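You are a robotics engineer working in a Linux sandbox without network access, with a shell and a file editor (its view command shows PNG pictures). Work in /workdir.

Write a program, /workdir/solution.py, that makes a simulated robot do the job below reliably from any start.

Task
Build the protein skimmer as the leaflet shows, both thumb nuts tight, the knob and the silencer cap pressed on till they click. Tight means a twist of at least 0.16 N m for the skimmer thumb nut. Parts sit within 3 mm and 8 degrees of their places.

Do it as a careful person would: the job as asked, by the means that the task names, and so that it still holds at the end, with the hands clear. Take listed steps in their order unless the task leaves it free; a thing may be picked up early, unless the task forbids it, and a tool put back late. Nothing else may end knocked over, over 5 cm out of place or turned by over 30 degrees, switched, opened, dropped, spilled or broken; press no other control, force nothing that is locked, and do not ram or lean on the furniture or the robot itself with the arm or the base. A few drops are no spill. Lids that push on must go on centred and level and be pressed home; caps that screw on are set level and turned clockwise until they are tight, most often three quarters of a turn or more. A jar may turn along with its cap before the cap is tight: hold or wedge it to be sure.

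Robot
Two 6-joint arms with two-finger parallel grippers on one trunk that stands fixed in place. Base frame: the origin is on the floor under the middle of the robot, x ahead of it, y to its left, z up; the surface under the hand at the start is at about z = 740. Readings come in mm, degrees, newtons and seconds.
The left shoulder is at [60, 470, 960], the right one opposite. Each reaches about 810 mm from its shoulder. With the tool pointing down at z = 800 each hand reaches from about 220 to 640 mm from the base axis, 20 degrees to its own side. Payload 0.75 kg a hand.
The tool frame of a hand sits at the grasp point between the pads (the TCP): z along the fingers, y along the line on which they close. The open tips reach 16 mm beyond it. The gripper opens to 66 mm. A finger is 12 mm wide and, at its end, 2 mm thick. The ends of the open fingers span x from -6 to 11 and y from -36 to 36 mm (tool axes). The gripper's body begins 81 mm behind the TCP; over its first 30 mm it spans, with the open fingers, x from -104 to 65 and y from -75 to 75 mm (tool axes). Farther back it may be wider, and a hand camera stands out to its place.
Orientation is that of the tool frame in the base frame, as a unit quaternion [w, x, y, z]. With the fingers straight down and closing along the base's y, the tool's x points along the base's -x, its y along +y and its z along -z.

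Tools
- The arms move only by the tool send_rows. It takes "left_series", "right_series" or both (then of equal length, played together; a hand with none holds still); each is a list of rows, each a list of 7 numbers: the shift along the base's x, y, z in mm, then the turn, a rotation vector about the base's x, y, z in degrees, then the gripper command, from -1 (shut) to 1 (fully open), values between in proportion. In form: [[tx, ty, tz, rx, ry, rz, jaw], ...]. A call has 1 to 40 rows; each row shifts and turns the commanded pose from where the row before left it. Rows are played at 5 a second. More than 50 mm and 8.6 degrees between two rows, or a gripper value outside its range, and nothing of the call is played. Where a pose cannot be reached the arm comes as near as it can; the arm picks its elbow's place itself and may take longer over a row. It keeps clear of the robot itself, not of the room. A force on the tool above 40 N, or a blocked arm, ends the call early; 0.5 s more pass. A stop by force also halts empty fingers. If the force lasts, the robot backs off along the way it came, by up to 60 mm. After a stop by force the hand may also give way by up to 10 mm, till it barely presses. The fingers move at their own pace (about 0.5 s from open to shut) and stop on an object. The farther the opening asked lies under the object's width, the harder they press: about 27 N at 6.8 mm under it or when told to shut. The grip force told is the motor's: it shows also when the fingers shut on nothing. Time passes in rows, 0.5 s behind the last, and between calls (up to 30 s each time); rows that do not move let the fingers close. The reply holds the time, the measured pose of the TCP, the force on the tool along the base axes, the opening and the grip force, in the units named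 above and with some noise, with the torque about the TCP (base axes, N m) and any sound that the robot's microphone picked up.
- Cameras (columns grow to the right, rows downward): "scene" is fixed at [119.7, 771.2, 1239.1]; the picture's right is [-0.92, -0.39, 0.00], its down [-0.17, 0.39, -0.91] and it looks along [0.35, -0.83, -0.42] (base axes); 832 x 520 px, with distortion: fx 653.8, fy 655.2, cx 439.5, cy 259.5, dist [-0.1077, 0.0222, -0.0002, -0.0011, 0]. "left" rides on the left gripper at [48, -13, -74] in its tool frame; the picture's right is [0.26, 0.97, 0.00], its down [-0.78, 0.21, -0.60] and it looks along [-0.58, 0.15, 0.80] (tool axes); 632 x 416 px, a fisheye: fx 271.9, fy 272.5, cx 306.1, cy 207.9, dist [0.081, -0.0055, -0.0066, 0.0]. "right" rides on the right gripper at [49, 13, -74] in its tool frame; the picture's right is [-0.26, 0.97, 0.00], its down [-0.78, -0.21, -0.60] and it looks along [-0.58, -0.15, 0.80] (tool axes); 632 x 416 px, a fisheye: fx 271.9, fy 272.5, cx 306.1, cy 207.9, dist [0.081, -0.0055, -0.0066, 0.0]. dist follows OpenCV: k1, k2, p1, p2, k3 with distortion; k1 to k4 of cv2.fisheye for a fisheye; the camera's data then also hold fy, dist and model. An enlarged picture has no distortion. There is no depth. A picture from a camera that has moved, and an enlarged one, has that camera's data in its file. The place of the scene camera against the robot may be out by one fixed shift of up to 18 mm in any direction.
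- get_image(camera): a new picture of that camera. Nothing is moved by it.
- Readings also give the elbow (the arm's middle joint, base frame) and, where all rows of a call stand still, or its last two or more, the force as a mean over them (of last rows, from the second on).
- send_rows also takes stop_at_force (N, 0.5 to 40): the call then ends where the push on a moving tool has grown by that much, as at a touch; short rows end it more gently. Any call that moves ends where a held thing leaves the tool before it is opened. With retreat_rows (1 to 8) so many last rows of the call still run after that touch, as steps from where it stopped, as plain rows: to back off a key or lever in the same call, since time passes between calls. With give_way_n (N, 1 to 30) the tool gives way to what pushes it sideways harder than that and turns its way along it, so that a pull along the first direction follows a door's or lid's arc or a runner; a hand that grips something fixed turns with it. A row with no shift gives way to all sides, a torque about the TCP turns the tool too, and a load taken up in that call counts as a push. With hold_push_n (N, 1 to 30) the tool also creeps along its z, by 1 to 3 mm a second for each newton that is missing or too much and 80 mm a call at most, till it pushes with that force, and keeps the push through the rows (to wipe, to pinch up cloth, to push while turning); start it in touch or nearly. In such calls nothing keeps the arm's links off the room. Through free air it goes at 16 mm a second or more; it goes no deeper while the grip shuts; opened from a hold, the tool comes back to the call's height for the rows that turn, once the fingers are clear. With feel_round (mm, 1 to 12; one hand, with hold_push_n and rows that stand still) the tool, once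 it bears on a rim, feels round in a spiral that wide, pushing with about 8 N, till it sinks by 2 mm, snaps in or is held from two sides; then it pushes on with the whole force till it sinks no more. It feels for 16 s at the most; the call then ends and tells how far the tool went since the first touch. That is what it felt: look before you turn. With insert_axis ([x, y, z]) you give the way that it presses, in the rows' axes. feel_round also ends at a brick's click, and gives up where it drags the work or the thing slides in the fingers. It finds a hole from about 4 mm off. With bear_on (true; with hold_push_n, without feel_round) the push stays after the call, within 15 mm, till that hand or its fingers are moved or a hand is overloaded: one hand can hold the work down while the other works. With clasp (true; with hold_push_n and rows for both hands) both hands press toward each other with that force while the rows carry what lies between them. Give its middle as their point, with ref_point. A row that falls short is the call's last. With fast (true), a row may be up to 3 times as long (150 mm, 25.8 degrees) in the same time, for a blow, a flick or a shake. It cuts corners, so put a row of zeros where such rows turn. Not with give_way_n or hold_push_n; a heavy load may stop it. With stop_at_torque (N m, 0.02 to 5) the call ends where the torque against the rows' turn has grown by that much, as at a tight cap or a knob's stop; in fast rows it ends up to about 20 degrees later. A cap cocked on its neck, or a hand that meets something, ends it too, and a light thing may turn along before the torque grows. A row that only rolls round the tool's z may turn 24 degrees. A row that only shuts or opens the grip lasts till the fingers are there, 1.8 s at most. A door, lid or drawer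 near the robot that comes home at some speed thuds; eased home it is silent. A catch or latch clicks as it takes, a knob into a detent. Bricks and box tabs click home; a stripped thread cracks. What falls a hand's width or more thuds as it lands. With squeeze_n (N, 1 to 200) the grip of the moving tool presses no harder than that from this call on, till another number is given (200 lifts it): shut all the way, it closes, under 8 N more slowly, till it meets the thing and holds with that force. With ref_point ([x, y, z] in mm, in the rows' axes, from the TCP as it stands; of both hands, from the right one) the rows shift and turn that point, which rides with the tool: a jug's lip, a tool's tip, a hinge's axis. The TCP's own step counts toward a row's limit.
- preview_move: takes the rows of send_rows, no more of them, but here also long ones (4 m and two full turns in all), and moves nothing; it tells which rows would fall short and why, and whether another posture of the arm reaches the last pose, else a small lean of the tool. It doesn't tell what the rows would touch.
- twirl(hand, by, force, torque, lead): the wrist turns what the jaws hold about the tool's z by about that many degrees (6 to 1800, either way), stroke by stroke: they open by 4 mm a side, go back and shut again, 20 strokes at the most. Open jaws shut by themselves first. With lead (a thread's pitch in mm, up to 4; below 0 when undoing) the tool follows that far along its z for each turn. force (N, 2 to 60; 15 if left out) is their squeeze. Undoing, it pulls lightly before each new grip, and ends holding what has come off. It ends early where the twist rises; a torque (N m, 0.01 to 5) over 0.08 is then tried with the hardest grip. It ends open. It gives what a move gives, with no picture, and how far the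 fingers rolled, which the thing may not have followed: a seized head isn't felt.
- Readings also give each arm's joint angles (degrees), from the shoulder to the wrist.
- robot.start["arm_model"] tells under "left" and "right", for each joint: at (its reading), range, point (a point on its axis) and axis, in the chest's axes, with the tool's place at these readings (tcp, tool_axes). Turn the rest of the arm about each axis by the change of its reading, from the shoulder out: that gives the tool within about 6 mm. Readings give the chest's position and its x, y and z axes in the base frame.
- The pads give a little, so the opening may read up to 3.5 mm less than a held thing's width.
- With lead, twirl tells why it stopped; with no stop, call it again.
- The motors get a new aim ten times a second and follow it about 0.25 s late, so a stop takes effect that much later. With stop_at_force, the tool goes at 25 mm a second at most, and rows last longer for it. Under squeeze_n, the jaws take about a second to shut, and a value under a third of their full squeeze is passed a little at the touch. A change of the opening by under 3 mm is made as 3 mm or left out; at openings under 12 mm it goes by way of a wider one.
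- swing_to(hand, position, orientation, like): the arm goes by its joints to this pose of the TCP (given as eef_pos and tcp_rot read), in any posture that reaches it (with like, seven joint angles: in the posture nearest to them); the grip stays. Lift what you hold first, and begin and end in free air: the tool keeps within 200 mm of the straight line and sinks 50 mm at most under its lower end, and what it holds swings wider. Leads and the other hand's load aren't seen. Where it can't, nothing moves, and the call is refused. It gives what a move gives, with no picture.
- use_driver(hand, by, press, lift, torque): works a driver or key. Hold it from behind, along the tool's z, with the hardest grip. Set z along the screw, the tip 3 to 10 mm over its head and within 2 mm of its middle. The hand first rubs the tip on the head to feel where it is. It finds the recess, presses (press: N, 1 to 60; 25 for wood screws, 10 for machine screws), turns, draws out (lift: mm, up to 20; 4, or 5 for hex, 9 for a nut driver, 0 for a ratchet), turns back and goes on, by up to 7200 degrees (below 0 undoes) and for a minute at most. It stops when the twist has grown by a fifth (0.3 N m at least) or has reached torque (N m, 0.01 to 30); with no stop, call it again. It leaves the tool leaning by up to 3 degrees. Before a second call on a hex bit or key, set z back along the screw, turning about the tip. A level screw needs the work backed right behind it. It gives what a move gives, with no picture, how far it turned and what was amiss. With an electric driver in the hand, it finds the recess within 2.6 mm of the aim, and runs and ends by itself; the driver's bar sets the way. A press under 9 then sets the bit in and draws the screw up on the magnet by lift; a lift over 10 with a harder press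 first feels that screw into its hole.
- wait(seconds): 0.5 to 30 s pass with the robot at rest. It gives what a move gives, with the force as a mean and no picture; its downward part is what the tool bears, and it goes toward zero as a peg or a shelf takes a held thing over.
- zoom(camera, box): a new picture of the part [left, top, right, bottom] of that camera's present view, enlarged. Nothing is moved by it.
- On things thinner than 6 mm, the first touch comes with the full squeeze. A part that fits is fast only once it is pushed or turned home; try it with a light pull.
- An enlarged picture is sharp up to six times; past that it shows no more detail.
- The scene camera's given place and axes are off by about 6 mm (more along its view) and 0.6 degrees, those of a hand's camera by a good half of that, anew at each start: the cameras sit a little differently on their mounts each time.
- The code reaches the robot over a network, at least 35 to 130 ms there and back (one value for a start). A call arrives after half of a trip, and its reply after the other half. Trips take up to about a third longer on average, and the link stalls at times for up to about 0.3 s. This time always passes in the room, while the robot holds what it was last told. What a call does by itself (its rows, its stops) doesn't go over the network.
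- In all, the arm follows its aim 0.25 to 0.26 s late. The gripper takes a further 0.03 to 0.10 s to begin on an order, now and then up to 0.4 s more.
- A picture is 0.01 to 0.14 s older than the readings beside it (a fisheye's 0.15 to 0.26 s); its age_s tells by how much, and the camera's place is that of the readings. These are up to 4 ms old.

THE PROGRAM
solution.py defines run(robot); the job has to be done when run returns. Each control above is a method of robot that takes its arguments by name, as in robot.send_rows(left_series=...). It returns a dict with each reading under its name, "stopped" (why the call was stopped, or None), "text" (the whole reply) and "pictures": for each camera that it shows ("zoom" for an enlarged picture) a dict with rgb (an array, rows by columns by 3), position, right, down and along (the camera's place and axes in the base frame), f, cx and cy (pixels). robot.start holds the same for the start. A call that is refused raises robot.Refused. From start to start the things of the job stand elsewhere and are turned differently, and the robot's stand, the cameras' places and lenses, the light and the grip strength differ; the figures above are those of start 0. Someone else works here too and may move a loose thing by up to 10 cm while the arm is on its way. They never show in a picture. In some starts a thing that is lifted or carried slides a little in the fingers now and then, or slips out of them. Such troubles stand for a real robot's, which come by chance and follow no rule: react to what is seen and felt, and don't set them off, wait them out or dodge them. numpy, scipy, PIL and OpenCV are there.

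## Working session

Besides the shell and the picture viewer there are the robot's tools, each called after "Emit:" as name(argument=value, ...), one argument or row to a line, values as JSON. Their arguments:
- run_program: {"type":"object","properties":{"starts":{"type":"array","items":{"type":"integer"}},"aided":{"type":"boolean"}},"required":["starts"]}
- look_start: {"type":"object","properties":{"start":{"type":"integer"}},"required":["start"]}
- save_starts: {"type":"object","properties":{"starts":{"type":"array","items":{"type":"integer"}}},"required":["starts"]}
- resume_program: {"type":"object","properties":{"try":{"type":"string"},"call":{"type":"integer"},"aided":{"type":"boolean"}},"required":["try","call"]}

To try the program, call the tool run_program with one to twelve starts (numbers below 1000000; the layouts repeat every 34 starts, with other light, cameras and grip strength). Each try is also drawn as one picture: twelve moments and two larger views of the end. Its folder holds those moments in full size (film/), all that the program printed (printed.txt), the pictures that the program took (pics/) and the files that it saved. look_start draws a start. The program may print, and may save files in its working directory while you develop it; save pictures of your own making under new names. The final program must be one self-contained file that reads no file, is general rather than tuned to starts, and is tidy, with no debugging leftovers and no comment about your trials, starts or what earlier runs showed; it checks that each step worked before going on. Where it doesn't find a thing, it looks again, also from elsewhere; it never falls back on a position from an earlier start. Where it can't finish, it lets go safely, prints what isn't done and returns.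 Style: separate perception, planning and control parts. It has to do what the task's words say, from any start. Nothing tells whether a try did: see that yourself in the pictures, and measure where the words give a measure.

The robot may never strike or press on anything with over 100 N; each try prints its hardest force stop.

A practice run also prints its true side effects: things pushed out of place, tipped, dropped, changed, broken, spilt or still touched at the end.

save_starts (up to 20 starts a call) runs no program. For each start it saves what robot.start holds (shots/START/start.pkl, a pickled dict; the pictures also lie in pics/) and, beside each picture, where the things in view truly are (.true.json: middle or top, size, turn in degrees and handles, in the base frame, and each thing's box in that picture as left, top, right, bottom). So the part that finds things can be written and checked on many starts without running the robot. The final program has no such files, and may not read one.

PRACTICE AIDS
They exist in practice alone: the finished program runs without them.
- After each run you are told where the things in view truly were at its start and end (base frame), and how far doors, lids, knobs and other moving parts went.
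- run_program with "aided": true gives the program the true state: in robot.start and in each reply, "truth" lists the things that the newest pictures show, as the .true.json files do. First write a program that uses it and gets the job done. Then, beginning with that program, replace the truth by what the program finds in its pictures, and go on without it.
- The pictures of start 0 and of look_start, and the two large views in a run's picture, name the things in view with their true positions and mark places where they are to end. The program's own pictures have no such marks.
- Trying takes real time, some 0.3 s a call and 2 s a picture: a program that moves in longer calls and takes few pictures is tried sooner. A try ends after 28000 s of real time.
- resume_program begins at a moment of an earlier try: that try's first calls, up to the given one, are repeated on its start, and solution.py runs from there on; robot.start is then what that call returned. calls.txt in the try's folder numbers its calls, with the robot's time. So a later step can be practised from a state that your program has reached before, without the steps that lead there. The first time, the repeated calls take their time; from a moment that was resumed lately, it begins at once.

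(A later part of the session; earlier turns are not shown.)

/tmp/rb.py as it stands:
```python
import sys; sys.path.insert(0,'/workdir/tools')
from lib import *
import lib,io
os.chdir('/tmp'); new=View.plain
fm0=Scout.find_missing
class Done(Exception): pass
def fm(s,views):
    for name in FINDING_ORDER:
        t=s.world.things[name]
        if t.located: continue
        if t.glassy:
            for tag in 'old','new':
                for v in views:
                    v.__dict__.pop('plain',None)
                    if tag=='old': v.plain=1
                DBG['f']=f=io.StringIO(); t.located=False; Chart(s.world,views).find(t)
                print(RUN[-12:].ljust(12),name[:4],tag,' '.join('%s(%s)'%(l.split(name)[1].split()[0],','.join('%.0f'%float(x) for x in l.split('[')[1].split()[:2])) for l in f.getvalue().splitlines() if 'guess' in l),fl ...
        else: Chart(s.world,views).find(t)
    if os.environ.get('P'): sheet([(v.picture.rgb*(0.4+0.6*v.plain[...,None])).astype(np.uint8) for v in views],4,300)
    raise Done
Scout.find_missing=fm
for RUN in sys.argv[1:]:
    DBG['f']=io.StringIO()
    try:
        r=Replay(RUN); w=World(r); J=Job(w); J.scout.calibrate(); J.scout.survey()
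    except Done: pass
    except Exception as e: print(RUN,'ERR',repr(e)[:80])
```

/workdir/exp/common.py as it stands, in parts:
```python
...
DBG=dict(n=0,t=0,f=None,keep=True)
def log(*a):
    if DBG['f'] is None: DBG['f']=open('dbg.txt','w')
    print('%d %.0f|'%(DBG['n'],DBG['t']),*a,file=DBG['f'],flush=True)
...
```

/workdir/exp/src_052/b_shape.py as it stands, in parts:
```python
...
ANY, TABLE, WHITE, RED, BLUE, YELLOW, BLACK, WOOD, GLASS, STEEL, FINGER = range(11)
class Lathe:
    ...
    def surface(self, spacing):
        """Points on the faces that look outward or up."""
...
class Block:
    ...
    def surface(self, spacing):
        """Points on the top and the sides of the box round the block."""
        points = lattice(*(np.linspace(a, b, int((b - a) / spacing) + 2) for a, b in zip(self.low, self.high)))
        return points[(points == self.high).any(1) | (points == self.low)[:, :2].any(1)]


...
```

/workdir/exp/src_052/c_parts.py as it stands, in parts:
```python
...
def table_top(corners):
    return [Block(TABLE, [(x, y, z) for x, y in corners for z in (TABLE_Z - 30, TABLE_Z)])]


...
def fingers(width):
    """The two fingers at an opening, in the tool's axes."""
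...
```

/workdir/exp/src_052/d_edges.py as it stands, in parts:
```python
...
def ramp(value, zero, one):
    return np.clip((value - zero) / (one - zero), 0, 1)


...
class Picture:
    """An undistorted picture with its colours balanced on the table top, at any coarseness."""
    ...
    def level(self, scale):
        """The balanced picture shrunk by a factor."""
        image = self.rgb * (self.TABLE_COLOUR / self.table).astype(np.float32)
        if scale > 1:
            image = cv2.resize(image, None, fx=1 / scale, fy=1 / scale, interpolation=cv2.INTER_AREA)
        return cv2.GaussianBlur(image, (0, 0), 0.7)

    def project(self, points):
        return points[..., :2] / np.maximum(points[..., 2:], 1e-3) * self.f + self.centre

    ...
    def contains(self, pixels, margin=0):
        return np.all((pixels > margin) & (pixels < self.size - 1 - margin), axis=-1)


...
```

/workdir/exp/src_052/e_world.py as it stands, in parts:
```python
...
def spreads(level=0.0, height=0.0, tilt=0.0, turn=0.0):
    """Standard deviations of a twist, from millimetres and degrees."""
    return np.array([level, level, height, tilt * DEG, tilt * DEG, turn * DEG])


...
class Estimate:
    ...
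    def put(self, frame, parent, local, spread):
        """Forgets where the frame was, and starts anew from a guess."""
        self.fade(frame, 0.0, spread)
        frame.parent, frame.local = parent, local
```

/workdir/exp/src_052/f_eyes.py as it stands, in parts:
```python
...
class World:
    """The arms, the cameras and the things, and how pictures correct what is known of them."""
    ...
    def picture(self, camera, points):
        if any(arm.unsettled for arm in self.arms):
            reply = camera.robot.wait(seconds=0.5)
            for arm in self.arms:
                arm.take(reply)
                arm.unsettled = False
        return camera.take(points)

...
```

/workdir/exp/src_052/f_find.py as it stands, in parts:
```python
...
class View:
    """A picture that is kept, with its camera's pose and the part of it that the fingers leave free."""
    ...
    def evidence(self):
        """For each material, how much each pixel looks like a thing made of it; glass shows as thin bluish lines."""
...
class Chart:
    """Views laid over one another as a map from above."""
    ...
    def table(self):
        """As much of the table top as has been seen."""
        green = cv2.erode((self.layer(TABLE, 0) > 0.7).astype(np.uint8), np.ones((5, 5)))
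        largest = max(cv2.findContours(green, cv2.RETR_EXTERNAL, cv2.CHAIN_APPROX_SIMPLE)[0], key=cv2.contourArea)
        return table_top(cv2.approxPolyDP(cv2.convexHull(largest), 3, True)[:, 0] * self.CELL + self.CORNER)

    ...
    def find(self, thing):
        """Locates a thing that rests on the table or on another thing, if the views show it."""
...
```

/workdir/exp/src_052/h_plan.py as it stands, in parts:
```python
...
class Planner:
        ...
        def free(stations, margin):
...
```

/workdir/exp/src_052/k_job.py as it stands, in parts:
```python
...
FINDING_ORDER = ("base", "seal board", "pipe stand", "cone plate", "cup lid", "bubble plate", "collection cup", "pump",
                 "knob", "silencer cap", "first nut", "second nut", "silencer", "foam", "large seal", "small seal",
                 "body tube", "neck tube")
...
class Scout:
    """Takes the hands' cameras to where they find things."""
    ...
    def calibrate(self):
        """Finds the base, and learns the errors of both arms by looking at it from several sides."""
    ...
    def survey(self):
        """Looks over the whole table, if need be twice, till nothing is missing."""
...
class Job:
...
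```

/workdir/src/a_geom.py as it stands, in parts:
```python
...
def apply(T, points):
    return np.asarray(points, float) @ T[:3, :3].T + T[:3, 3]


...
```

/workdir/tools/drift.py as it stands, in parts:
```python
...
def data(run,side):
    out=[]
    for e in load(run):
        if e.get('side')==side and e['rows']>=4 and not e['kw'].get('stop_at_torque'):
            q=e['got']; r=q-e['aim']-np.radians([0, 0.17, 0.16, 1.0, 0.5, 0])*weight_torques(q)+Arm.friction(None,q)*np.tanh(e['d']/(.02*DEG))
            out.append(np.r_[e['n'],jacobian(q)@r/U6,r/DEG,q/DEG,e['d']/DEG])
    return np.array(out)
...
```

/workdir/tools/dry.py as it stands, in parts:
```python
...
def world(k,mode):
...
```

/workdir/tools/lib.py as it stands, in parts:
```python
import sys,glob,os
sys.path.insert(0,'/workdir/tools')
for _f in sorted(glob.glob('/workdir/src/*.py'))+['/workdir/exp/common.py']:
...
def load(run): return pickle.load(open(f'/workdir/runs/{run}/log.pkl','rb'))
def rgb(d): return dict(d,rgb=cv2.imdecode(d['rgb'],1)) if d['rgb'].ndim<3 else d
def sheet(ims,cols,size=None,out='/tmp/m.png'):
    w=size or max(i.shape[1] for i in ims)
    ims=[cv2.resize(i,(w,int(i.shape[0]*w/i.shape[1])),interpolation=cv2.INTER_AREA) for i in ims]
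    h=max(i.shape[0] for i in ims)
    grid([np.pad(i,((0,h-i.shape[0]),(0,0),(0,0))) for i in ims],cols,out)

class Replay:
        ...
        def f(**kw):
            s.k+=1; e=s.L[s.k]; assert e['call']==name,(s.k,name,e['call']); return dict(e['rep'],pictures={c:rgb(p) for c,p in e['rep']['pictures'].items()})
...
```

```bash
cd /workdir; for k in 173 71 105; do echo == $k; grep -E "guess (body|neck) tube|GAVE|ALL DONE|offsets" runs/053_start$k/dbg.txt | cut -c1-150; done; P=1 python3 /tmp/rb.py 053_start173
```

```text
== 173
33 48| offsets [-0.05 -0.05 -0.19  1.98  2.65 -2.73]
46 72| offsets [ 0.61 -0.04  0.04 -1.56  1.52 -1.34]
94 121|   guess neck tube 0.55/0.57 [ 628.75 -295.44  740.  ] 0 tilt 0 to 0
94 121|   guess neck tube 0.27/0.17 [ 559.07 -236.72  740.  ] 0 tilt 0 to 0
143 186| GAVE UP not found: body tube
== 71
24 37| offsets [-0.12 -0.   -0.12  2.01  2.54 -3.03]
37 60| offsets [ 0.68 -0.07  0.13 -1.54  1.45 -1.45]
85 107|   guess body tube 0.50/0.16 [553.92  72.7  740.  ] 0 tilt 0 to 0
85 107|   guess neck tube 0.52/0.57 [ 628.77 -294.32  740.  ] 0 tilt 0 to 0
85 107|   guess neck tube 0.19/0.22 [ 492.99 -257.12  740.  ] 0 tilt 0 to 0
85 107| ALL DONE 325 MB
== 105
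30 46| offsets [-0.06 -0.13 -0.16  1.99  2.61 -2.63]
43 70| offsets [ 0.5   0.    0.02 -1.38  1.47 -1.53]
91 121|   guess body tube 0.47/0.16 [554.58  73.64 740.  ] 0 tilt 0 to 0
91 121|   guess neck tube 0.49/0.44 [ 629.92 -294.97  740.  ] 0 tilt 0 to 0
91 121|   guess neck tube 0.38/0.17 [184.69 425.86 740.  ] 0 tilt 0 to 0
91 121| ALL DONE 338 MB
053_start173 coll old 0.63/0.53(389,-286)
053_start173 coll new 0.63/0.53(389,-286)
053_start173 body old 0.40/0.25(555,73) 0.25/0.17(767,-77) 0.30/0.16(779,-131) 0.36/0.16(656,-173)
053_start173 body new 
053_start173 neck old 0.53/0.58(629,-295) 0.41/0.30(785,245) 0.33/0.29(811,178)
053_start173 neck new 0.54/0.57(629,-295)
```

View /tmp/m.png

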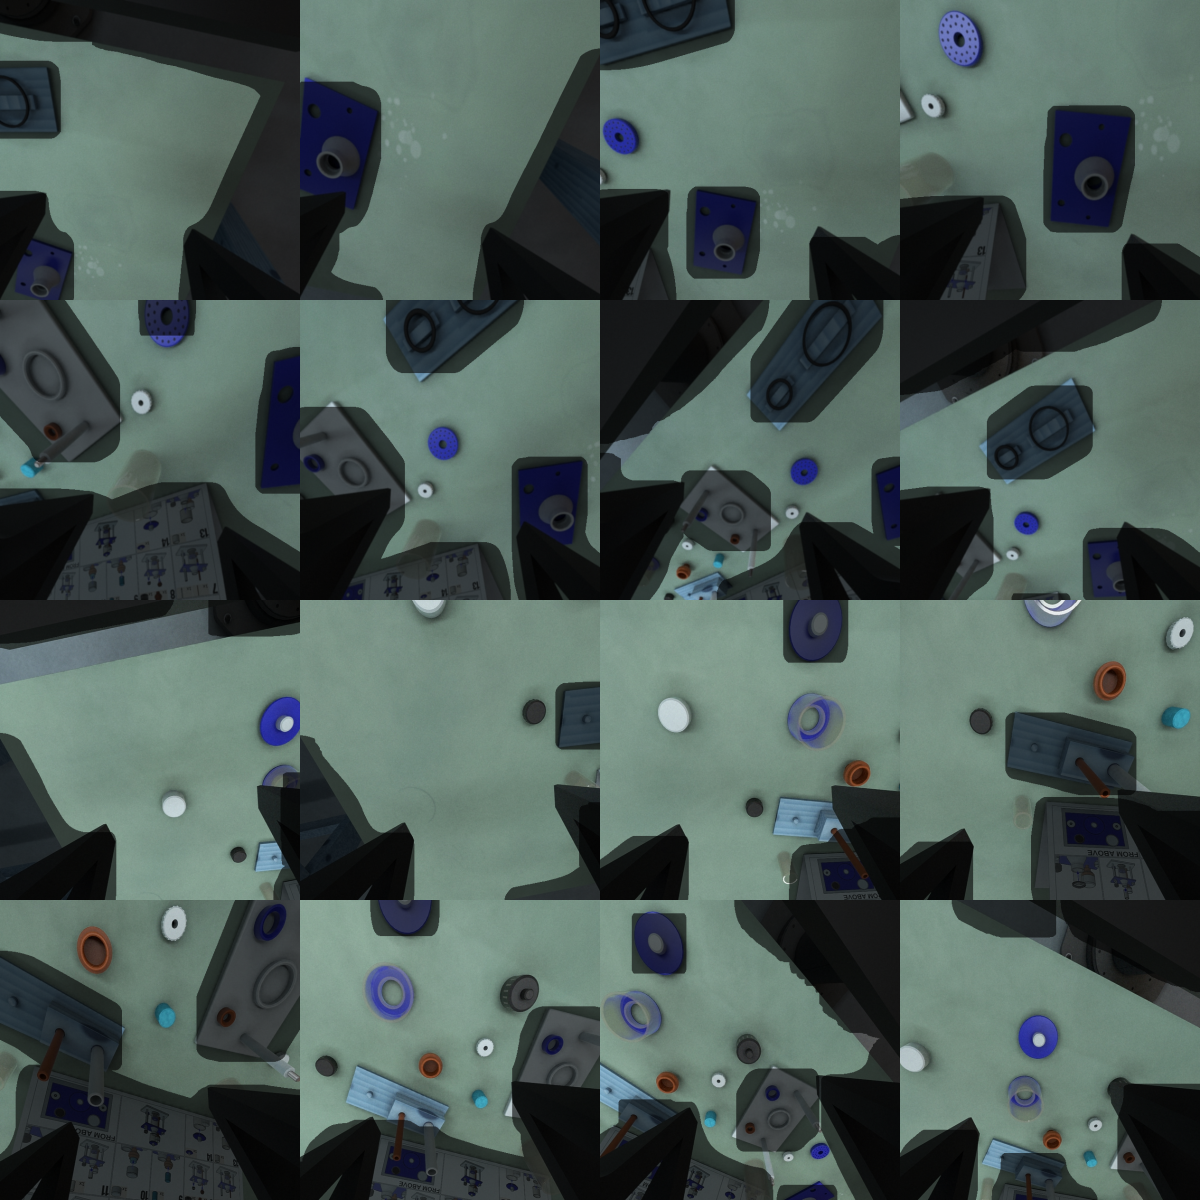

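```bash
cd /workdir && df -h /tmp /workdir | tail -2; cat > /tmp/cache.py <<'E'
import sys; sys.path.insert(0,'/workdir/tools')
from lib import *
import io
os.chdir('/tmp'); os.makedirs('/tmp/sv',exist_ok=True)
class Done(Exception): pass
def fm(s,views):
    for name in FINDING_ORDER[:-2]:
        t=s.world.things[name]
        if not t.located: Chart(s.world,views).find(t)
    w=s.world
    V=[dict(data=v.picture.data,table=v.picture.table0,back=v.back,fingers=v.fingers[1],width=v.width,free=np.packbits(v.free)) for v in views]
    pickle.dump(dict(V=V,things={n:t.T for n,t in w.things.items() if t.located},table=w.table[0].corners[::2,:2],start=w.arms[0].robot.start),open(f'/tmp/sv/{RUN}.pkl','wb'))
    raise Done
Scout.find_missing=fm
p0=Picture.__init__
def pi(s,data,table):
    p0(s,data,table); s.data=dict(data,rgb=cv2.imencode('.jpg',data['rgb'],[1,97,7,0x111111])[1]); s.table0=table
Picture.__init__=pi
v0=View.__init__
def vi(s,camera,picture): v0(s,camera,picture); s.width=camera.arm.width
View.__init__=vi
for RUN in sys.argv[1:]:
    DBG['f']=io.StringIO()
    try:
        r=Replay(RUN); w=World(r); J=Job(w); J.scout.calibrate(); J.scout.survey()
    except Done: print(RUN,'ok',flush=True)
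    except Exception as e: print(RUN,'ERR',repr(e)[:80],flush=True)
E
sed -n 1,75p src/d_edges.py; time python3 /tmp/cache.py 053_start173; ls -la /tmp/sv
```

```text
/dev/vda        252G   22G   61G  26% /
/dev/vda        252G   22G   61G  26% /


# ======================================================================
# Perception: pictures, colours and the fit of an outline to a picture
# ======================================================================

def ramp(value, zero, one):
    return np.clip((value - zero) / (one - zero), 0, 1)


def tint(colours):
    """How green and how warm colours are."""
    return np.log(colours + 1.0) @ np.array([[-0.5, 0.4], [1.0, 0.0], [-0.5, -0.4]])


def commonest(colours):
    """The colour of the tint that most of some colours share."""
    alike = max(cKDTree(tint(colours)).query_ball_point(tint(colours), 0.025), key=len)
    return np.median(colours[alike], axis=0)


class Picture:
    """An undistorted picture with its colours balanced on the table top, at any coarseness."""

    TABLE_COLOUR = np.array([0.88, 1.0, 0.82], np.float32)
    CONTRAST = np.array([[0.33, 0.34, 0.33], [-1.4, 2.8, -1.4], [1.2, 0.0, -1.2]], np.float32)

    def __init__(self, data, usual_table):
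        self.rgb = data["rgb"]
        self.f, self.centre = data["f"], np.array([data["cx"], data["cy"]])
        self.size = np.array(self.rgb.shape[1::-1])
        small = cv2.resize(self.rgb, (64, 64), interpolation=cv2.INTER_AREA).reshape(-1, 3)
        alike = (np.linalg.norm(tint(small) - tint(usual_table), axis=1) < 0.04) & (small[:, 1] > 50)
        self.table_share = alike.mean()
        self.table = np.percentile(small[alike], 60, axis=0) if self.table_share > 0.1 else usual_table

    def level(self, scale):
        """The balanced picture shrunk by a factor."""
        image = self.rgb * (self.TABLE_COLOUR / self.table).astype(np.float32)
        if scale > 1:
            image = cv2.resize(image, None, fx=1 / scale, fy=1 / scale, interpolation=cv2.INTER_AREA)
        return cv2.GaussianBlur(image, (0, 0), 0.7)

    def project(self, points):
        return points[..., :2] / np.maximum(points[..., 2:], 1e-3) * self.f + self.centre

    def rays(self, pixels):
        return unit(np.c_[(pixels - self.centre) / self.f, np.ones(len(pixels))])

    def contains(self, pixels, margin=0):
        return np.all((pixels > margin) & (pixels < self.size - 1 - margin), axis=-1)


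def likeness(colours):
    """How much balanced colours look like each material, from 0 to 1, along a new last axis."""
    r, g, b = np.moveaxis(np.log(colours + 0.03), -1, 0)
    green, warm, light = g - (r + b) / 2, r - b, colours.max(-1)
    grey = ramp(np.abs(warm), 0.42, 0.28) * ramp(r - g, 0.25, 0.15)
    like = np.zeros(colours.shape[:-1] + (FINGER + 1,), np.float32)
    like[..., TABLE] = ramp(green, 0.072, 0.122) * grey * ramp(light, 0.15, 0.3)
    like[..., WHITE] = ramp(green, 0.132, 0.082) * grey * ramp(light, 0.35, 0.5)
    like[..., RED] = ramp(r - g, 0.25, 0.45) * ramp(green, -0.04, -0.12)
    like[..., BLUE] = ramp(warm, -0.3, -0.55)
    like[..., YELLOW] = ramp(g - b, 0.55, 0.8) * ramp(green, 0.1, 0.2)
    like[..., BLACK] = like[..., FINGER] = ramp(light, 0.6, 0.38) * ramp(np.abs(warm), 0.7, 0.45)
    like[..., WOOD] = ramp(warm, 0.25, 0.38) * ramp(np.abs(green - 0.04), 0.14, 0.08) * ramp(light, 0.25, 0.4)
    return like


KNOWN_COLOUR = np.isin(np.arange(FINGER + 1), (TABLE, WHITE, RED, BLUE, YELLOW, BLACK, WOOD, FINGER))


class Outline:
    """The edge points that a shape shows in a picture, with the materials expected on their two sides."""
053_start173 ok
total 5832
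drwxr-xr-x  2 agent agent    4096 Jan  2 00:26 .
drwxrwxrwt 11 root  root     4096 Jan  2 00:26 ..
-rw-r--r--  1 agent agent 5963058 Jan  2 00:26 053_start173.pkl
real	0m14.679s
user	0m18.453s
sys	0m0.276s
```

```bash
cd /workdir && ls -d runs/04[6-9]* runs/05[013]* | sed 's/runs.//' > /tmp/runs.txt; (head -26 /tmp/runs.txt | OMP_NUM_THREADS=1 xargs -n 6 python3 /tmp/cache.py > /tmp/c1.txt 2>&1 &) ; tail -n +27 /tmp/runs.txt | OMP_NUM_THREADS=1 xargs -n 6 python3 /tmp/cache.py > /tmp/c2.txt 2>&1; sleep 20; cat /tmp/c1.txt /tmp/c2.txt | tr '\n' ';'
```

```text
046_start54 ok;046_start55 ok;046_start56 ok;046_start57 ok;046_start59 ok;046_start60 ok;046_start62 ok;046_start63 ok;046_start64 ok;046_start65 ERR AssertionError((25, 'wait', 'send_rows'));047_start136 ok;047_start143 ok;047_start146 ok;047_start92 ok;047_start94 ok;047_start95 ok;047_start96 ok;047_start99 ok;048_start119 ok;048_start120 ok;048_start126 ok;048_start127 ERR AssertionError((28, 'wait', 'send_rows'));048_start128 ok;048_start129 ok;048_start130 ok;048_start131 ok;049_start34 ok;049_start35 ok;049_start36 ok;049_start37 ok;049_start38 ok;049_start39 ok;049_start40 ok;049_start41 ok;050_start148 ERR AssertionError((31, 'wait', 'send_rows'));050_start149 ok;050_start150 ok;050_start151 ERR AssertionError((25, 'wait', 'send_rows'));050_start152 ok;050_start153 ok;050_start154 ok;050_start155 ok;051_start156 ok;051_start157 ok;051_start158 ok;051_start159 ok;051_start166 ok;051_start167 ok;051_start170 ok;051_start176 ok;053_start105 ok;053_start173 ok;053_start71 ok;
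```

```bash
cd /workdir && sed -n 75,274p src/d_edges.py
```

```text
    """The edge points that a shape shows in a picture, with the materials expected on their two sides."""

    def __init__(self, picture, solids, T, others, scale=1.0, most=450):
        eye = inv(T)[:3, 3]
        rows = []
        for k, solid in enumerate(solids):
            if solid.outlined:
                reach = max(norm(eye - np.clip(eye, solid.low, solid.high)), 40.0)
                for points, tangents, f0, f1 in solid.outline(eye, max(5, 2.5 * scale) * reach / picture.f):
                    rows.append(np.c_[points, tangents, np.tile([k, f0, f1, solid.material], (len(points), 1))])
        rows = np.vstack(rows)
        seen = apply(T, rows[:, :3])
        rows = rows[(seen[:, 2] > 5) & picture.contains(picture.project(seen), 3 * scale)]
        rows = rows[spread(len(rows), 4 * most)]
        seen = apply(T, rows[:, :3])
        pixels = picture.project(seen)
        along = unit(picture.project(seen + 0.01 * rows[:, 3:6] @ T[:3, :3].T) - pixels)
        normals = np.c_[-along[:, 1], along[:, 0]]
        offsets = np.array([-0.3, 0.3, -2.0 * scale, 2.0 * scale])
        rays = picture.rays((pixels + offsets[:, None, None] * normals).reshape(-1, 2))
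        depth, material, owner, face = (a.reshape(4, -1) for a in cast_rays([(solids, T), *others], rays))
        own = (owner[:2] == rows[:, 6]) & ((face[:2] == rows[:, 7]) | (face[:2] == rows[:, 8]))
        glass = rows[:, 9] == GLASS
        visible = np.where(glass, (depth[:2] > np.linalg.norm(seen, axis=1) - 1.5).all(0),
                           own.any(0) & ((owner[0] != owner[1]) | (face[0] != face[1])))
        clean = (material[0] == material[2]) & (material[1] == material[3])
        contour = (material[2] != material[3]) & KNOWN_COLOUR[material[2:]].any(0) & ~glass
        contour &= ~np.isin(material[2:], (BLACK, FINGER)).all(0)
        keep = np.flatnonzero(visible & clean)
        keep = keep[spread(len(keep), most)]
        self.points, self.normals = rows[keep, :3], normals[keep]
        self.sides, self.contour, self.glass = material[2:, keep], contour[keep], glass[keep]
        self.weights = np.where(self.contour, 1.0, np.where(self.glass, 0.7, 0.35))

    def __len__(self):
        return len(self.points)

    def jacobian(self, picture, T):
        """Pixels that each point moves along its normal for a twist of the shape, in the camera's axes."""
        seen = apply(T, self.points)
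        n = self.normals * picture.f / seen[:, 2:]
        pull = np.c_[n, -(n * seen[:, :2]).sum(1) / seen[:, 2]]
        return np.c_[pull, np.cross(seen - T[:3, 3], pull)]

    def strength(self, step):
        """From 0 to 1, how clear an edge a step in colour is; one row for each point."""
        soft = np.where(self.glass, 0.035, 0.07)[:, None]
        return step ** 2 / (step ** 2 + soft ** 2)

    def agreement(self, first_before, first_after, second_before, second_after):
        """From 0 to 1, how well the change of material across an edge is the expected one."""
        change = np.maximum(first_before - first_after, second_after - second_before)
        both = (first_before - first_after + second_after - second_before) / 2
        agree = np.where(KNOWN_COLOUR[self.sides].all(0)[:, None], (change + both) / 2, change)
        return np.where(self.contour[:, None], np.clip(0.15 + 1.1 * agree, 0, 1), 1)


def spread(count, most):
    """At most so many indices, evenly spread."""
    return np.arange(count) if count <= most else (np.arange(most) * (count / most)).astype(int)


def colour_step(before, after):
    return np.linalg.norm((after - before) @ Picture.CONTRAST.T, axis=-1)


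class Fit:
    """A shape's pose in a camera's axes as one picture shows it."""

    def __init__(self, picture, solids, guess, spread_of_guess, others):
        self.picture, self.solids, self.others = picture, solids, others
        self.guess, self.T = guess, guess
        self.covariance = spread_of_guess + np.diag([0.02] * 3 + [1e-6] * 3)
        self.prior = np.linalg.inv(self.covariance)
        self.quality, self.count = 0.0, 0
        self.information, self.pull = np.zeros((6, 6)), np.zeros(6)

    def outline(self, T, scale, most=450):
        """The outline at a pose; what is not fixed to the camera shifts along with the shape."""
        moved = T @ inv(self.guess)
        others = [(solids, P if fixed else moved @ P) for solids, P, fixed in self.others]
        return Outline(self.picture, self.solids, T, others, scale, most)

    def candidates(self, budget=6000, most=4):
        """The best poses on a grid over what is uncertain, and the coarseness at which they were sought."""
        outline = self.outline(self.guess, 1.0, 160)
        if len(outline) < 8:
            return [], 1.0
        root = np.linalg.cholesky(self.covariance)
        _, moves, ways = np.linalg.svd(outline.jacobian(self.picture, self.guess) @ root, full_matrices=False)
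        moves = np.maximum(moves / math.sqrt(len(outline)), 1e-6)
        for scale in SCALES:
            counts = np.floor(3.2 * moves / (1.3 * scale) + 0.3)
            if np.prod(2 * counts + 1) <= 2 * budget:
                break
        axes = [np.arange(-n, n + 1) * 1.3 * scale / m for n, m in zip(counts, moves)]
        grid = np.stack(np.meshgrid(*axes), -1).reshape(-1, 6)
        grid = grid[np.linalg.norm(grid, axis=1) < 3.6]
        twists = grid @ ways @ root.T
        scores = self.score(outline, twists, scale) - 0.004 * (grid ** 2).sum(1)
        best = []
        floor = 0.75 * scores.max()
        while len(best) < most and scores.max() > floor:
            k = scores.argmax()
            best.append(nudged(self.guess, twists[k]))
            scores[np.linalg.norm((grid - grid[k]) * moves, axis=1) < 2.8 * scale] = -np.inf
        return best, scale

    def score(self, outline, twists, scale):
        seen = apply(self.guess, outline.points)
        levers = np.cross(np.eye(3)[None], (seen - self.guess[:3, 3])[:, None])
        motion = np.concatenate([np.tile(np.eye(3), (len(seen), 1, 1)), levers], axis=1).astype(np.float32)
        pixels = self.picture.project(seen[:, None].astype(np.float32) + twists.astype(np.float32) @ motion)
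        return edge_score(self.picture, outline, pixels, outline.normals[:, None], scale)

    def edges(self, outline, T, scale, reach):
        """Along each normal: where the picture has edges, and how well each suits the point."""
        centre = (self.picture.project(apply(T, outline.points)) + 0.5) / scale - 0.5
        steps = np.arange(-reach - 3, reach + 4)
        line = centre[:, None] + steps[None, :, None] * outline.normals[:, None]
        sideways = outline.normals[:, None, ::-1] * [1, -1]
        image = self.picture.level(scale)
        colours = sum(cv2.remap(image, (line + k * sideways).astype(np.float32), None, cv2.INTER_LINEAR,
                                borderMode=cv2.BORDER_REPLICATE) for k in (-1.5, 0, 1.5)) / 3
        step = colour_step(colours[:, :-2], colours[:, 2:])
        left, middle, right = step[:, 1:-3], step[:, 2:-2], step[:, 3:-1]
        like, row = likeness(colours), np.arange(len(outline))
        first, second = like[row, :, outline.sides[0]], like[row, :, outline.sides[1]]
        suits = outline.strength(middle / (colours[:, 3:-3].mean(-1) + 0.15))
        suits = suits * outline.agreement(first[:, :-6], first[:, 6:], second[:, :-6], second[:, 6:])
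        suits = suits * ((middle >= left) & (middle > right)) * (middle / (middle.max(1, keepdims=True) + 1e-9)) ** 0.25
        where = steps[3:-3] + np.clip(0.5 * (right - left) / np.maximum(2 * middle - left - right, 1e-9), -0.5, 0.5)
        return where * scale, suits

    def refine(self, T, scale, outline):
        """Pulls the outline, which may be a little too stout or slim, onto the edges near it.

        Gives the pose and the share of the outline that found an edge."""
        where, suits = self.edges(outline, T, scale, 5)
        J = outline.jacobian(self.picture, T)
        per_mm = np.linalg.norm(J[:, :3], axis=1)
        outward = outline.points * [1, 1, 0] * 0.12 / bounds(self.solids)[:, :2].max()
        swell = (J[:, :3] * (outward @ T[:3, :3].T)).sum(1)
        variance = (0.35 * scale) ** 2 + (0.08 * per_mm) ** 2
        tolerance = np.maximum(0.9 * scale, 0.22 * per_mm)
        offset, twist, row = twist_between(self.guess, T), np.zeros(6), np.arange(len(outline))
        for width in (3.0, 2.2, 1.6, 1.2, 1.0, 1.0):
            miss = (where - (J @ twist)[:, None]) / (width * tolerance[:, None])
            belief = suits * np.exp(-0.5 * miss ** 2)
            pick = belief.argmax(1)
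            found = belief[row, pick] * outline.weights
            weights = found / variance * min(1.0, 30 / max(found.sum(), 1e-6))
            weighted = weights[:, None] * (J - np.outer(swell, weights * swell @ J) / (1 + weights @ swell ** 2))
            information, pull = weighted.T @ J, weighted.T @ where[row, pick]
            twist = np.linalg.solve(information + self.prior, pull - self.prior @ offset)
        self.information, self.pull = information, pull + information @ offset
        return nudged(T, twist), found.sum() / outline.weights.sum()

    def run(self):
        starts, scale = self.candidates()
        scales = [s for s in SCALES if s <= scale][::-2]
        scales = [scale] * 2 + scales[1:] + [1.0] * (1 + (scales[-1] > 1))
        for k, scale in enumerate(scales):
            ranked = []
            for T in starts:
                outline = self.outline(T, scale, 450 if scale == 1 else 250)
                if len(outline) >= 8:
                    ranked.append(self.refine(self.refine(T, scale, outline)[0], scale, outline) + (len(outline),))
                elif scale > 1:
                    ranked.append((T, 0.0, 0))
            ranked.sort(key=lambda entry: -entry[1])
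            if not ranked:
                self.quality, self.count = 0.0, 0
                return self
            self.T, self.quality, self.count = ranked[0]
            starts = [T for T, quality, _ in ranked[:max(1, min(3 - k, len(scales) - k - 1))] if quality >= 0.8 * self.quality]
        return self


SCALES = (1.0, 1.4, 2.0, 2.8, 4.0, 5.6, 8.0, 11.0, 16.0, 22.0)


def edge_score(picture, outline, pixels, normals, scale):
    """How well an outline suits the picture at each of many placings; pixels is points by placings by 2."""
    image = picture.level(scale)
    height, width = image.shape[:2]
    colours = image.reshape(-1, 3)
    index = []
    for side in (-1.3, 1.3):
        at = (pixels + 0.5) / scale + side * normals
        index.append(np.clip(at[..., 1], 0, height - 1).astype(int) * width + np.clip(at[..., 0], 0, width - 1).astype(int))
    used, place = np.zeros(len(colours), bool), np.zeros(len(colours), int)
    used[index[0]] = used[index[1]] = True
    place[used] = np.arange(used.sum())
    colours, before, after = colours[used], place[index[0]], place[index[1]]
    like, light = likeness(colours), colours.mean(1)
    first, second = outline.sides[0][:, None], outline.sides[1][:, None]
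    suits = outline.strength(colour_step(colours[before], colours[after]) / ((light[before] + light[after]) / 2 + 0.15))
    suits *= outline.agreement(like[before, first], like[after, first], like[before, second], like[after, second])
    return outline.weights @ suits / outline.weights.sum()
```

```bash
cd /workdir && cat > /tmp/sv.py <<'E'
import sys; sys.path.insert(0,'/workdir/tools')
from lib import *
import io
os.chdir('/tmp'); DBG['f']=io.StringIO()
class R:
    Refused=RuntimeError
def get(run):
    d=pickle.load(open(f'/tmp/sv/{run}.pkl','rb')); r=R(); r.start=d['start']; w=World(r); w.table=table_top(d['table'])
    for n,T in d['things'].items():
        t=w.things[n]; t.located=True; w.estimate.put(t.frame,None,T,spreads(1,.1,.02,0))
    views=[]
    for v in d['V']:
        x=View.__new__(View); x.picture=Picture(rgb(v['data']),v['table']); x.back=v['back']; x.fingers=(fingers(v['width']),v['fingers'],True)
        s=x.picture.size; x.free=np.unpackbits(v['free'])[:s[0]*s[1]].reshape(s[::-1]); views.append(x)
    return w,views
RUNS=sorted(f[:-4] for f in os.listdir('/tmp/sv'))
E
cat > /tmp/t1.py <<'E'
from sv import *
w,V=get('053_start173'); ims=[]
for k in (3,4,5,13):
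    v=V[k]; im=v.picture.level(1.0); b=np.log(im+.03)@np.array([-.5,-.5,1],np.float32)
    g=np.log(im+.03)@np.array([-.5,1,-.5],np.float32)
    ims+=[np.ascontiguousarray(v.picture.rgb[...,::-1]), cv2.cvtColor(v.evidence[...,GLASS].copy(),8), cv2.cvtColor(v.evidence[...,ANY].copy(),8), cv2.cvtColor((255*ramp(b,-.2,.1)).astype(np.uint8),8)]
sheet(ims,4,380)
E
cd /tmp && python3 t1.py
```

```text
(no output)
```

View /tmp/m.png

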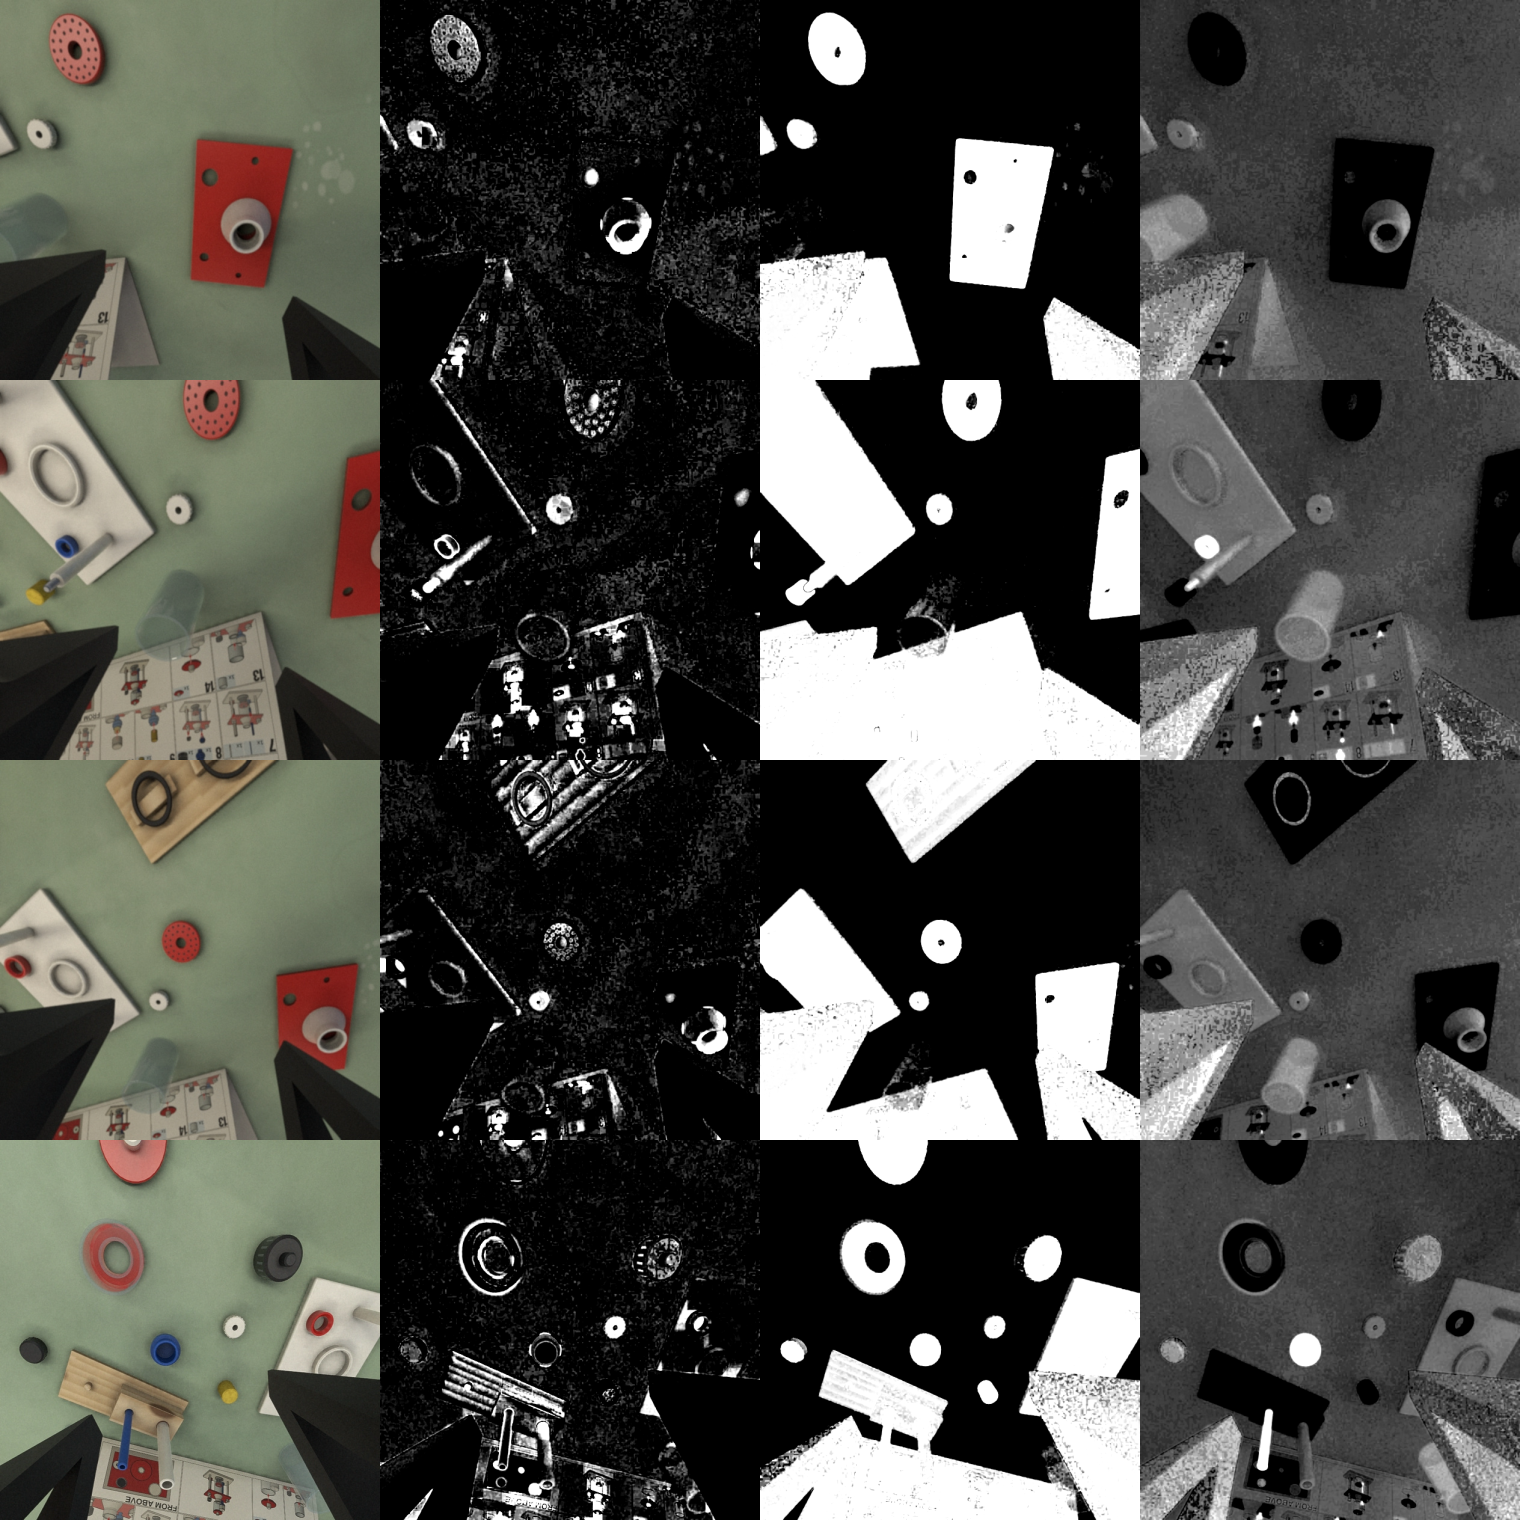

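```bash
cd /tmp && cat > /tmp/t2.py <<'E'
from sv import *
ims=[]
for run in RUNS[::4]:
    w,V=get(run); Chart(w,V).find(w.things['body tube']); Chart(w,V).find(w.things['neck tube'])
    out=run
    for n in 'body tube','neck tube':
        t=w.things[n]
        if not t.located: continue
        best=None
        vals=[]
        for v in V:
            p=v.picture.project(apply(v.back@t.T,surface(t.solids,6.0)))
            if v.picture.contains(p).all() and v.free[tuple(p.astype(int).T[::-1])].mean()>.9:
                im=v.picture.level(1.0); c=np.log(im+.03)@np.array([-1,0,1],np.float32)
                m=cv2.fillConvexPoly(np.zeros(c.shape,np.uint8),cv2.convexHull(p.astype(np.int32)),1)
                o=cv2.dilate(m,np.ones((25,25)))-cv2.dilate(m,np.ones((5,5)))
                vals.append('%.2f/%.2f/%.2f'%(*np.percentile(c[m>0],[15,50]),np.median(c[o>0])))
                best=c
        out+=' | '+n[:4]+' '+' '.join(vals[:4])
        if best is not None: ims.append(cv2.cvtColor((255*ramp(best,-.15,.15)).astype(np.uint8),8))
    print(out,flush=True)
sheet(ims[:24],6,260)
E
python3 t2.py
```

```text
046_start54 | body 0.00/0.03/-0.07 -0.03/-0.01/-0.06 | neck -0.03/0.00/-0.06 -0.05/-0.03/-0.06 -0.04/-0.01/-0.05 -0.02/0.01/-0.06
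046_start59 | body -0.03/-0.01/-0.06 -0.24/0.01/-0.08 | neck -0.01/0.02/-0.06 -0.01/0.02/-0.06
046_start64 | body -0.05/-0.04/-0.07 | neck -0.04/-0.01/-0.09 -0.05/-0.04/-0.07 -0.05/-0.03/-0.07 -0.03/-0.01/-0.07
047_start92 | body 0.01/0.04/-0.07 -0.03/-0.00/-0.07 0.03/0.06/-0.04 | neck -0.12/0.02/-0.05 -0.13/0.02/-0.06
047_start99 | body 0.04/0.07/-0.05 | neck -0.00/0.04/-0.07
048_start128 | body -0.03/-0.01/-0.07 -0.07/-0.04/-0.06 -0.04/-0.02/-0.06 | neck -0.03/-0.01/-0.07 -0.07/-0.04/-0.06 -0.06/-0.04/-0.07 -0.04/-0.02/-0.07
049_start34 | body -0.06/-0.03/-0.07 -0.04/-0.02/-0.07 | neck -0.04/-0.02/-0.06 -0.07/-0.05/-0.07 -0.07/-0.05/-0.08 -0.04/-0.01/-0.06
049_start38 | body -0.01/0.01/-0.06 -0.00/0.02/-0.06 -0.00/0.03/-0.07 -0.21/0.05/-0.05 | neck -0.02/0.02/-0.07 -0.01/0.03/-0.07 -0.02/0.01/-0.07
050_start149 | body -0.02/0.00/-0.08 | neck -0.03/-0.01/-0.07 -0.05/-0.02/-0.06 -0.02/0.01/-0.06 -0.03/-0.00/-0.07
050_start154 | body 0.01/0.02/-0.05 -0.01/0.01/-0.03 | neck -0.00/0.04/-0.04 -0.04/-0.03/-0.06 -0.03/-0.01/-0.06 -0.02/0.01/-0.05
051_start158 | body -0.12/-0.02/-0.08 -0.04/-0.02/-0.07 -0.03/-0.03/-0.05 | neck -0.00/0.03/-0.06 -0.03/-0.02/-0.05 -0.01/0.01/-0.03 -0.01/0.03/-0.06
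051_start170 | body -0.04/-0.02/-0.06 -0.02/0.01/-0.06 | neck -0.00/0.02/-0.05 -0.04/-0.02/-0.06 -0.03/-0.01/-0.06 -0.02/0.02/-0.06
053_start71 | body -0.03/-0.01/-0.07 -0.03/-0.00/-0.07 -0.04/0.00/-0.09 | neck -0.04/-0.01/-0.09 -0.04/-0.02/-0.08
```

View /tmp/m.png

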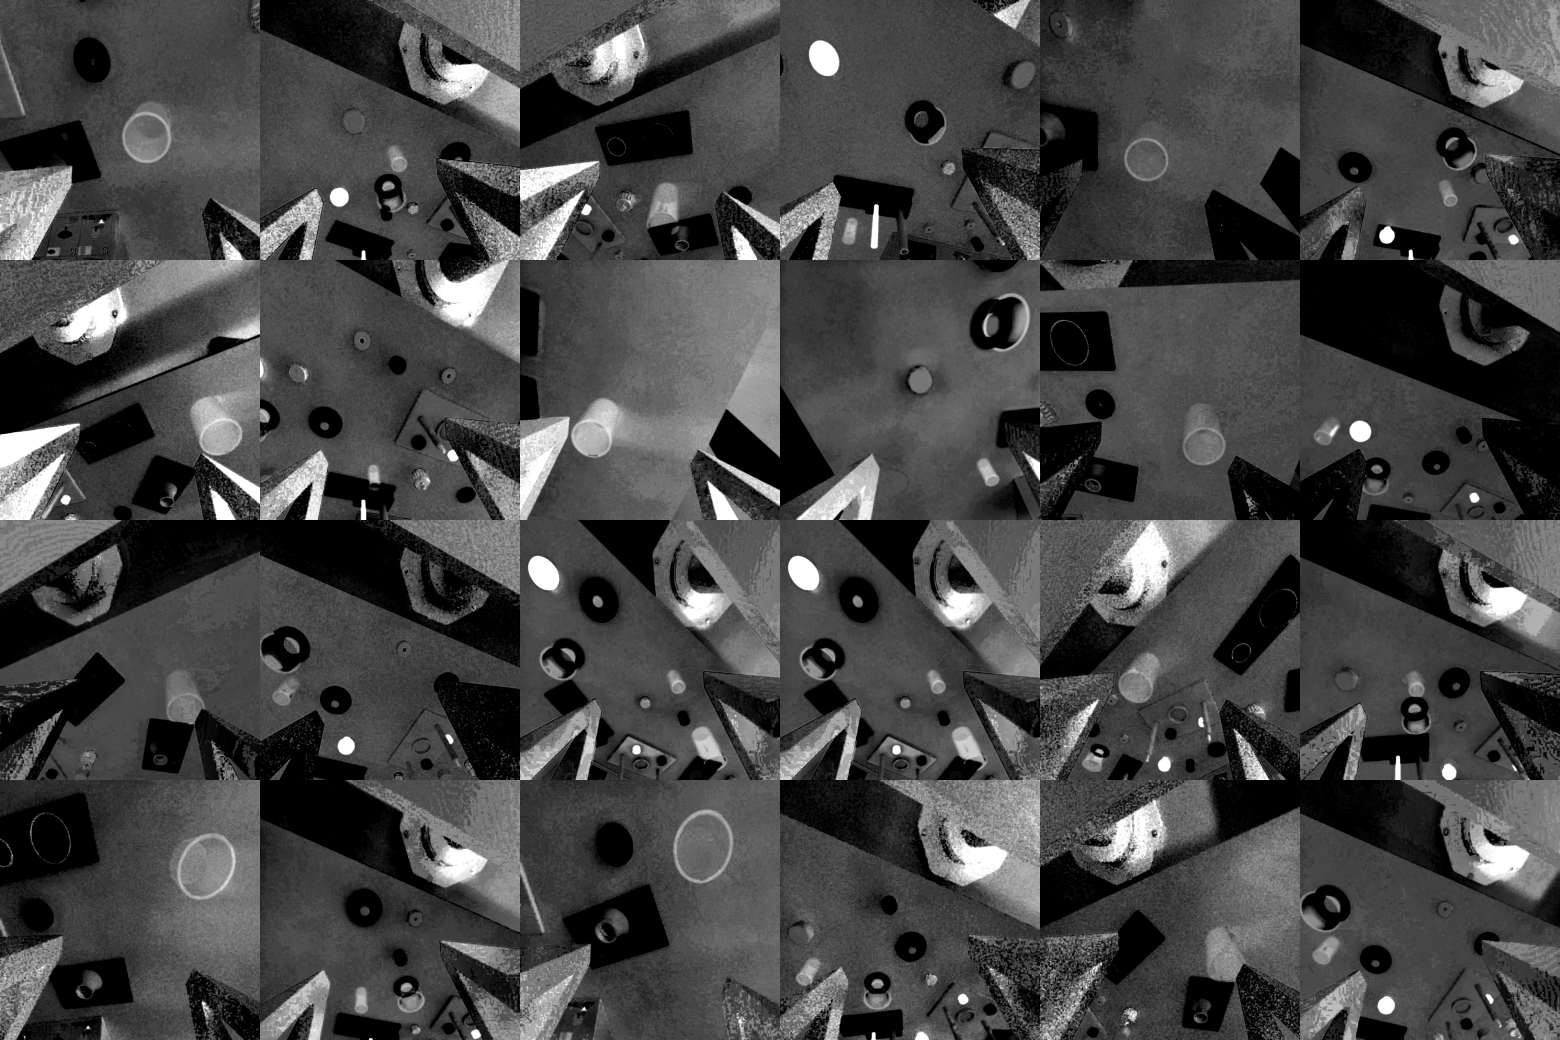

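```bash
cd /tmp && cat > /tmp/t3.py <<'E'
from sv import *
TR={}
if os.path.exists('/tmp/tr.pkl'): TR=pickle.load(open('/tmp/tr.pkl','rb'))
for run in RUNS:
    if run in TR: continue
    w,V=get(run); d={}
    for n in 'body tube','neck tube':
        Chart(w,V).find(w.things[n]); d[n]=w.things[n].T[:2,3] if w.things[n].located else np.array([555,73.])
        if not w.things[n].located: print('missing',run,n)
    TR[run]=d
pickle.dump(TR,open('/tmp/tr.pkl','wb'))
by={}
for run,d in TR.items(): by.setdefault(int(run.split('start')[1])%34,[]).append(np.r_[d['body tube'],d['neck tube']].round().astype(int).tolist())
for k in sorted(by): print(k,by[k])
E
time python3 t3.py
```

```text
missing 049_start37 body tube
missing 053_start173 body tube
0 [[400, 340, 428, -431], [399, 340, 428, -432], [400, 340, 429, -431]]
1 [[499, 354, 316, -150]]
2 [[617, 331, 485, -92]]
3 [[555, 73, 629, -294], [555, 74, 631, -294], [555, 73, 629, -295], [554, 73, 629, -294]]
4 [[423, 141, 341, -46]]
5 [[427, 114, 475, -131]]
6 [[494, 469, 505, -82], [494, 468, 506, -81]]
7 [[442, 426, 572, -53], [442, 426, 572, -53]]
10 [[541, 294, 410, -342]]
13 [[325, 59, 370, -278]]
14 [[456, 343, 461, -120]]
16 [[333, 67, 479, -291]]
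17 [[382, 325, 421, -492], [383, 325, 421, -492]]
18 [[368, 453, 500, -271], [368, 454, 500, -271]]
19 [[477, 352, 504, -331]]
20 [[534, 293, 345, -245], [534, 293, 346, -245]]
21 [[459, 301, 323, -391], [459, 300, 323, -392]]
22 [[474, 339, 477, -421], [474, 338, 477, -422]]
23 [[462, 421, 359, -319], [462, 420, 359, -319]]
24 [[393, 391, 610, -151], [393, 391, 609, -151]]
25 [[442, 252, 681, -233]]
26 [[481, 420, 429, -429], [480, 420, 428, -429], [481, 419, 429, -429]]
27 [[561, 293, 563, -532], [561, 291, 561, -531]]
28 [[538, 398, 330, -271], [537, 398, 330, -271], [537, 397, 329, -271]]
29 [[581, 469, 350, -127], [581, 470, 350, -127]]
30 [[564, 451, 409, -193], [564, 451, 409, -192]]
31 [[601, 408, 723, -363], [601, 408, 725, -362]]
real	1m14.084s
user	1m14.872s
sys	0m3.407s
```

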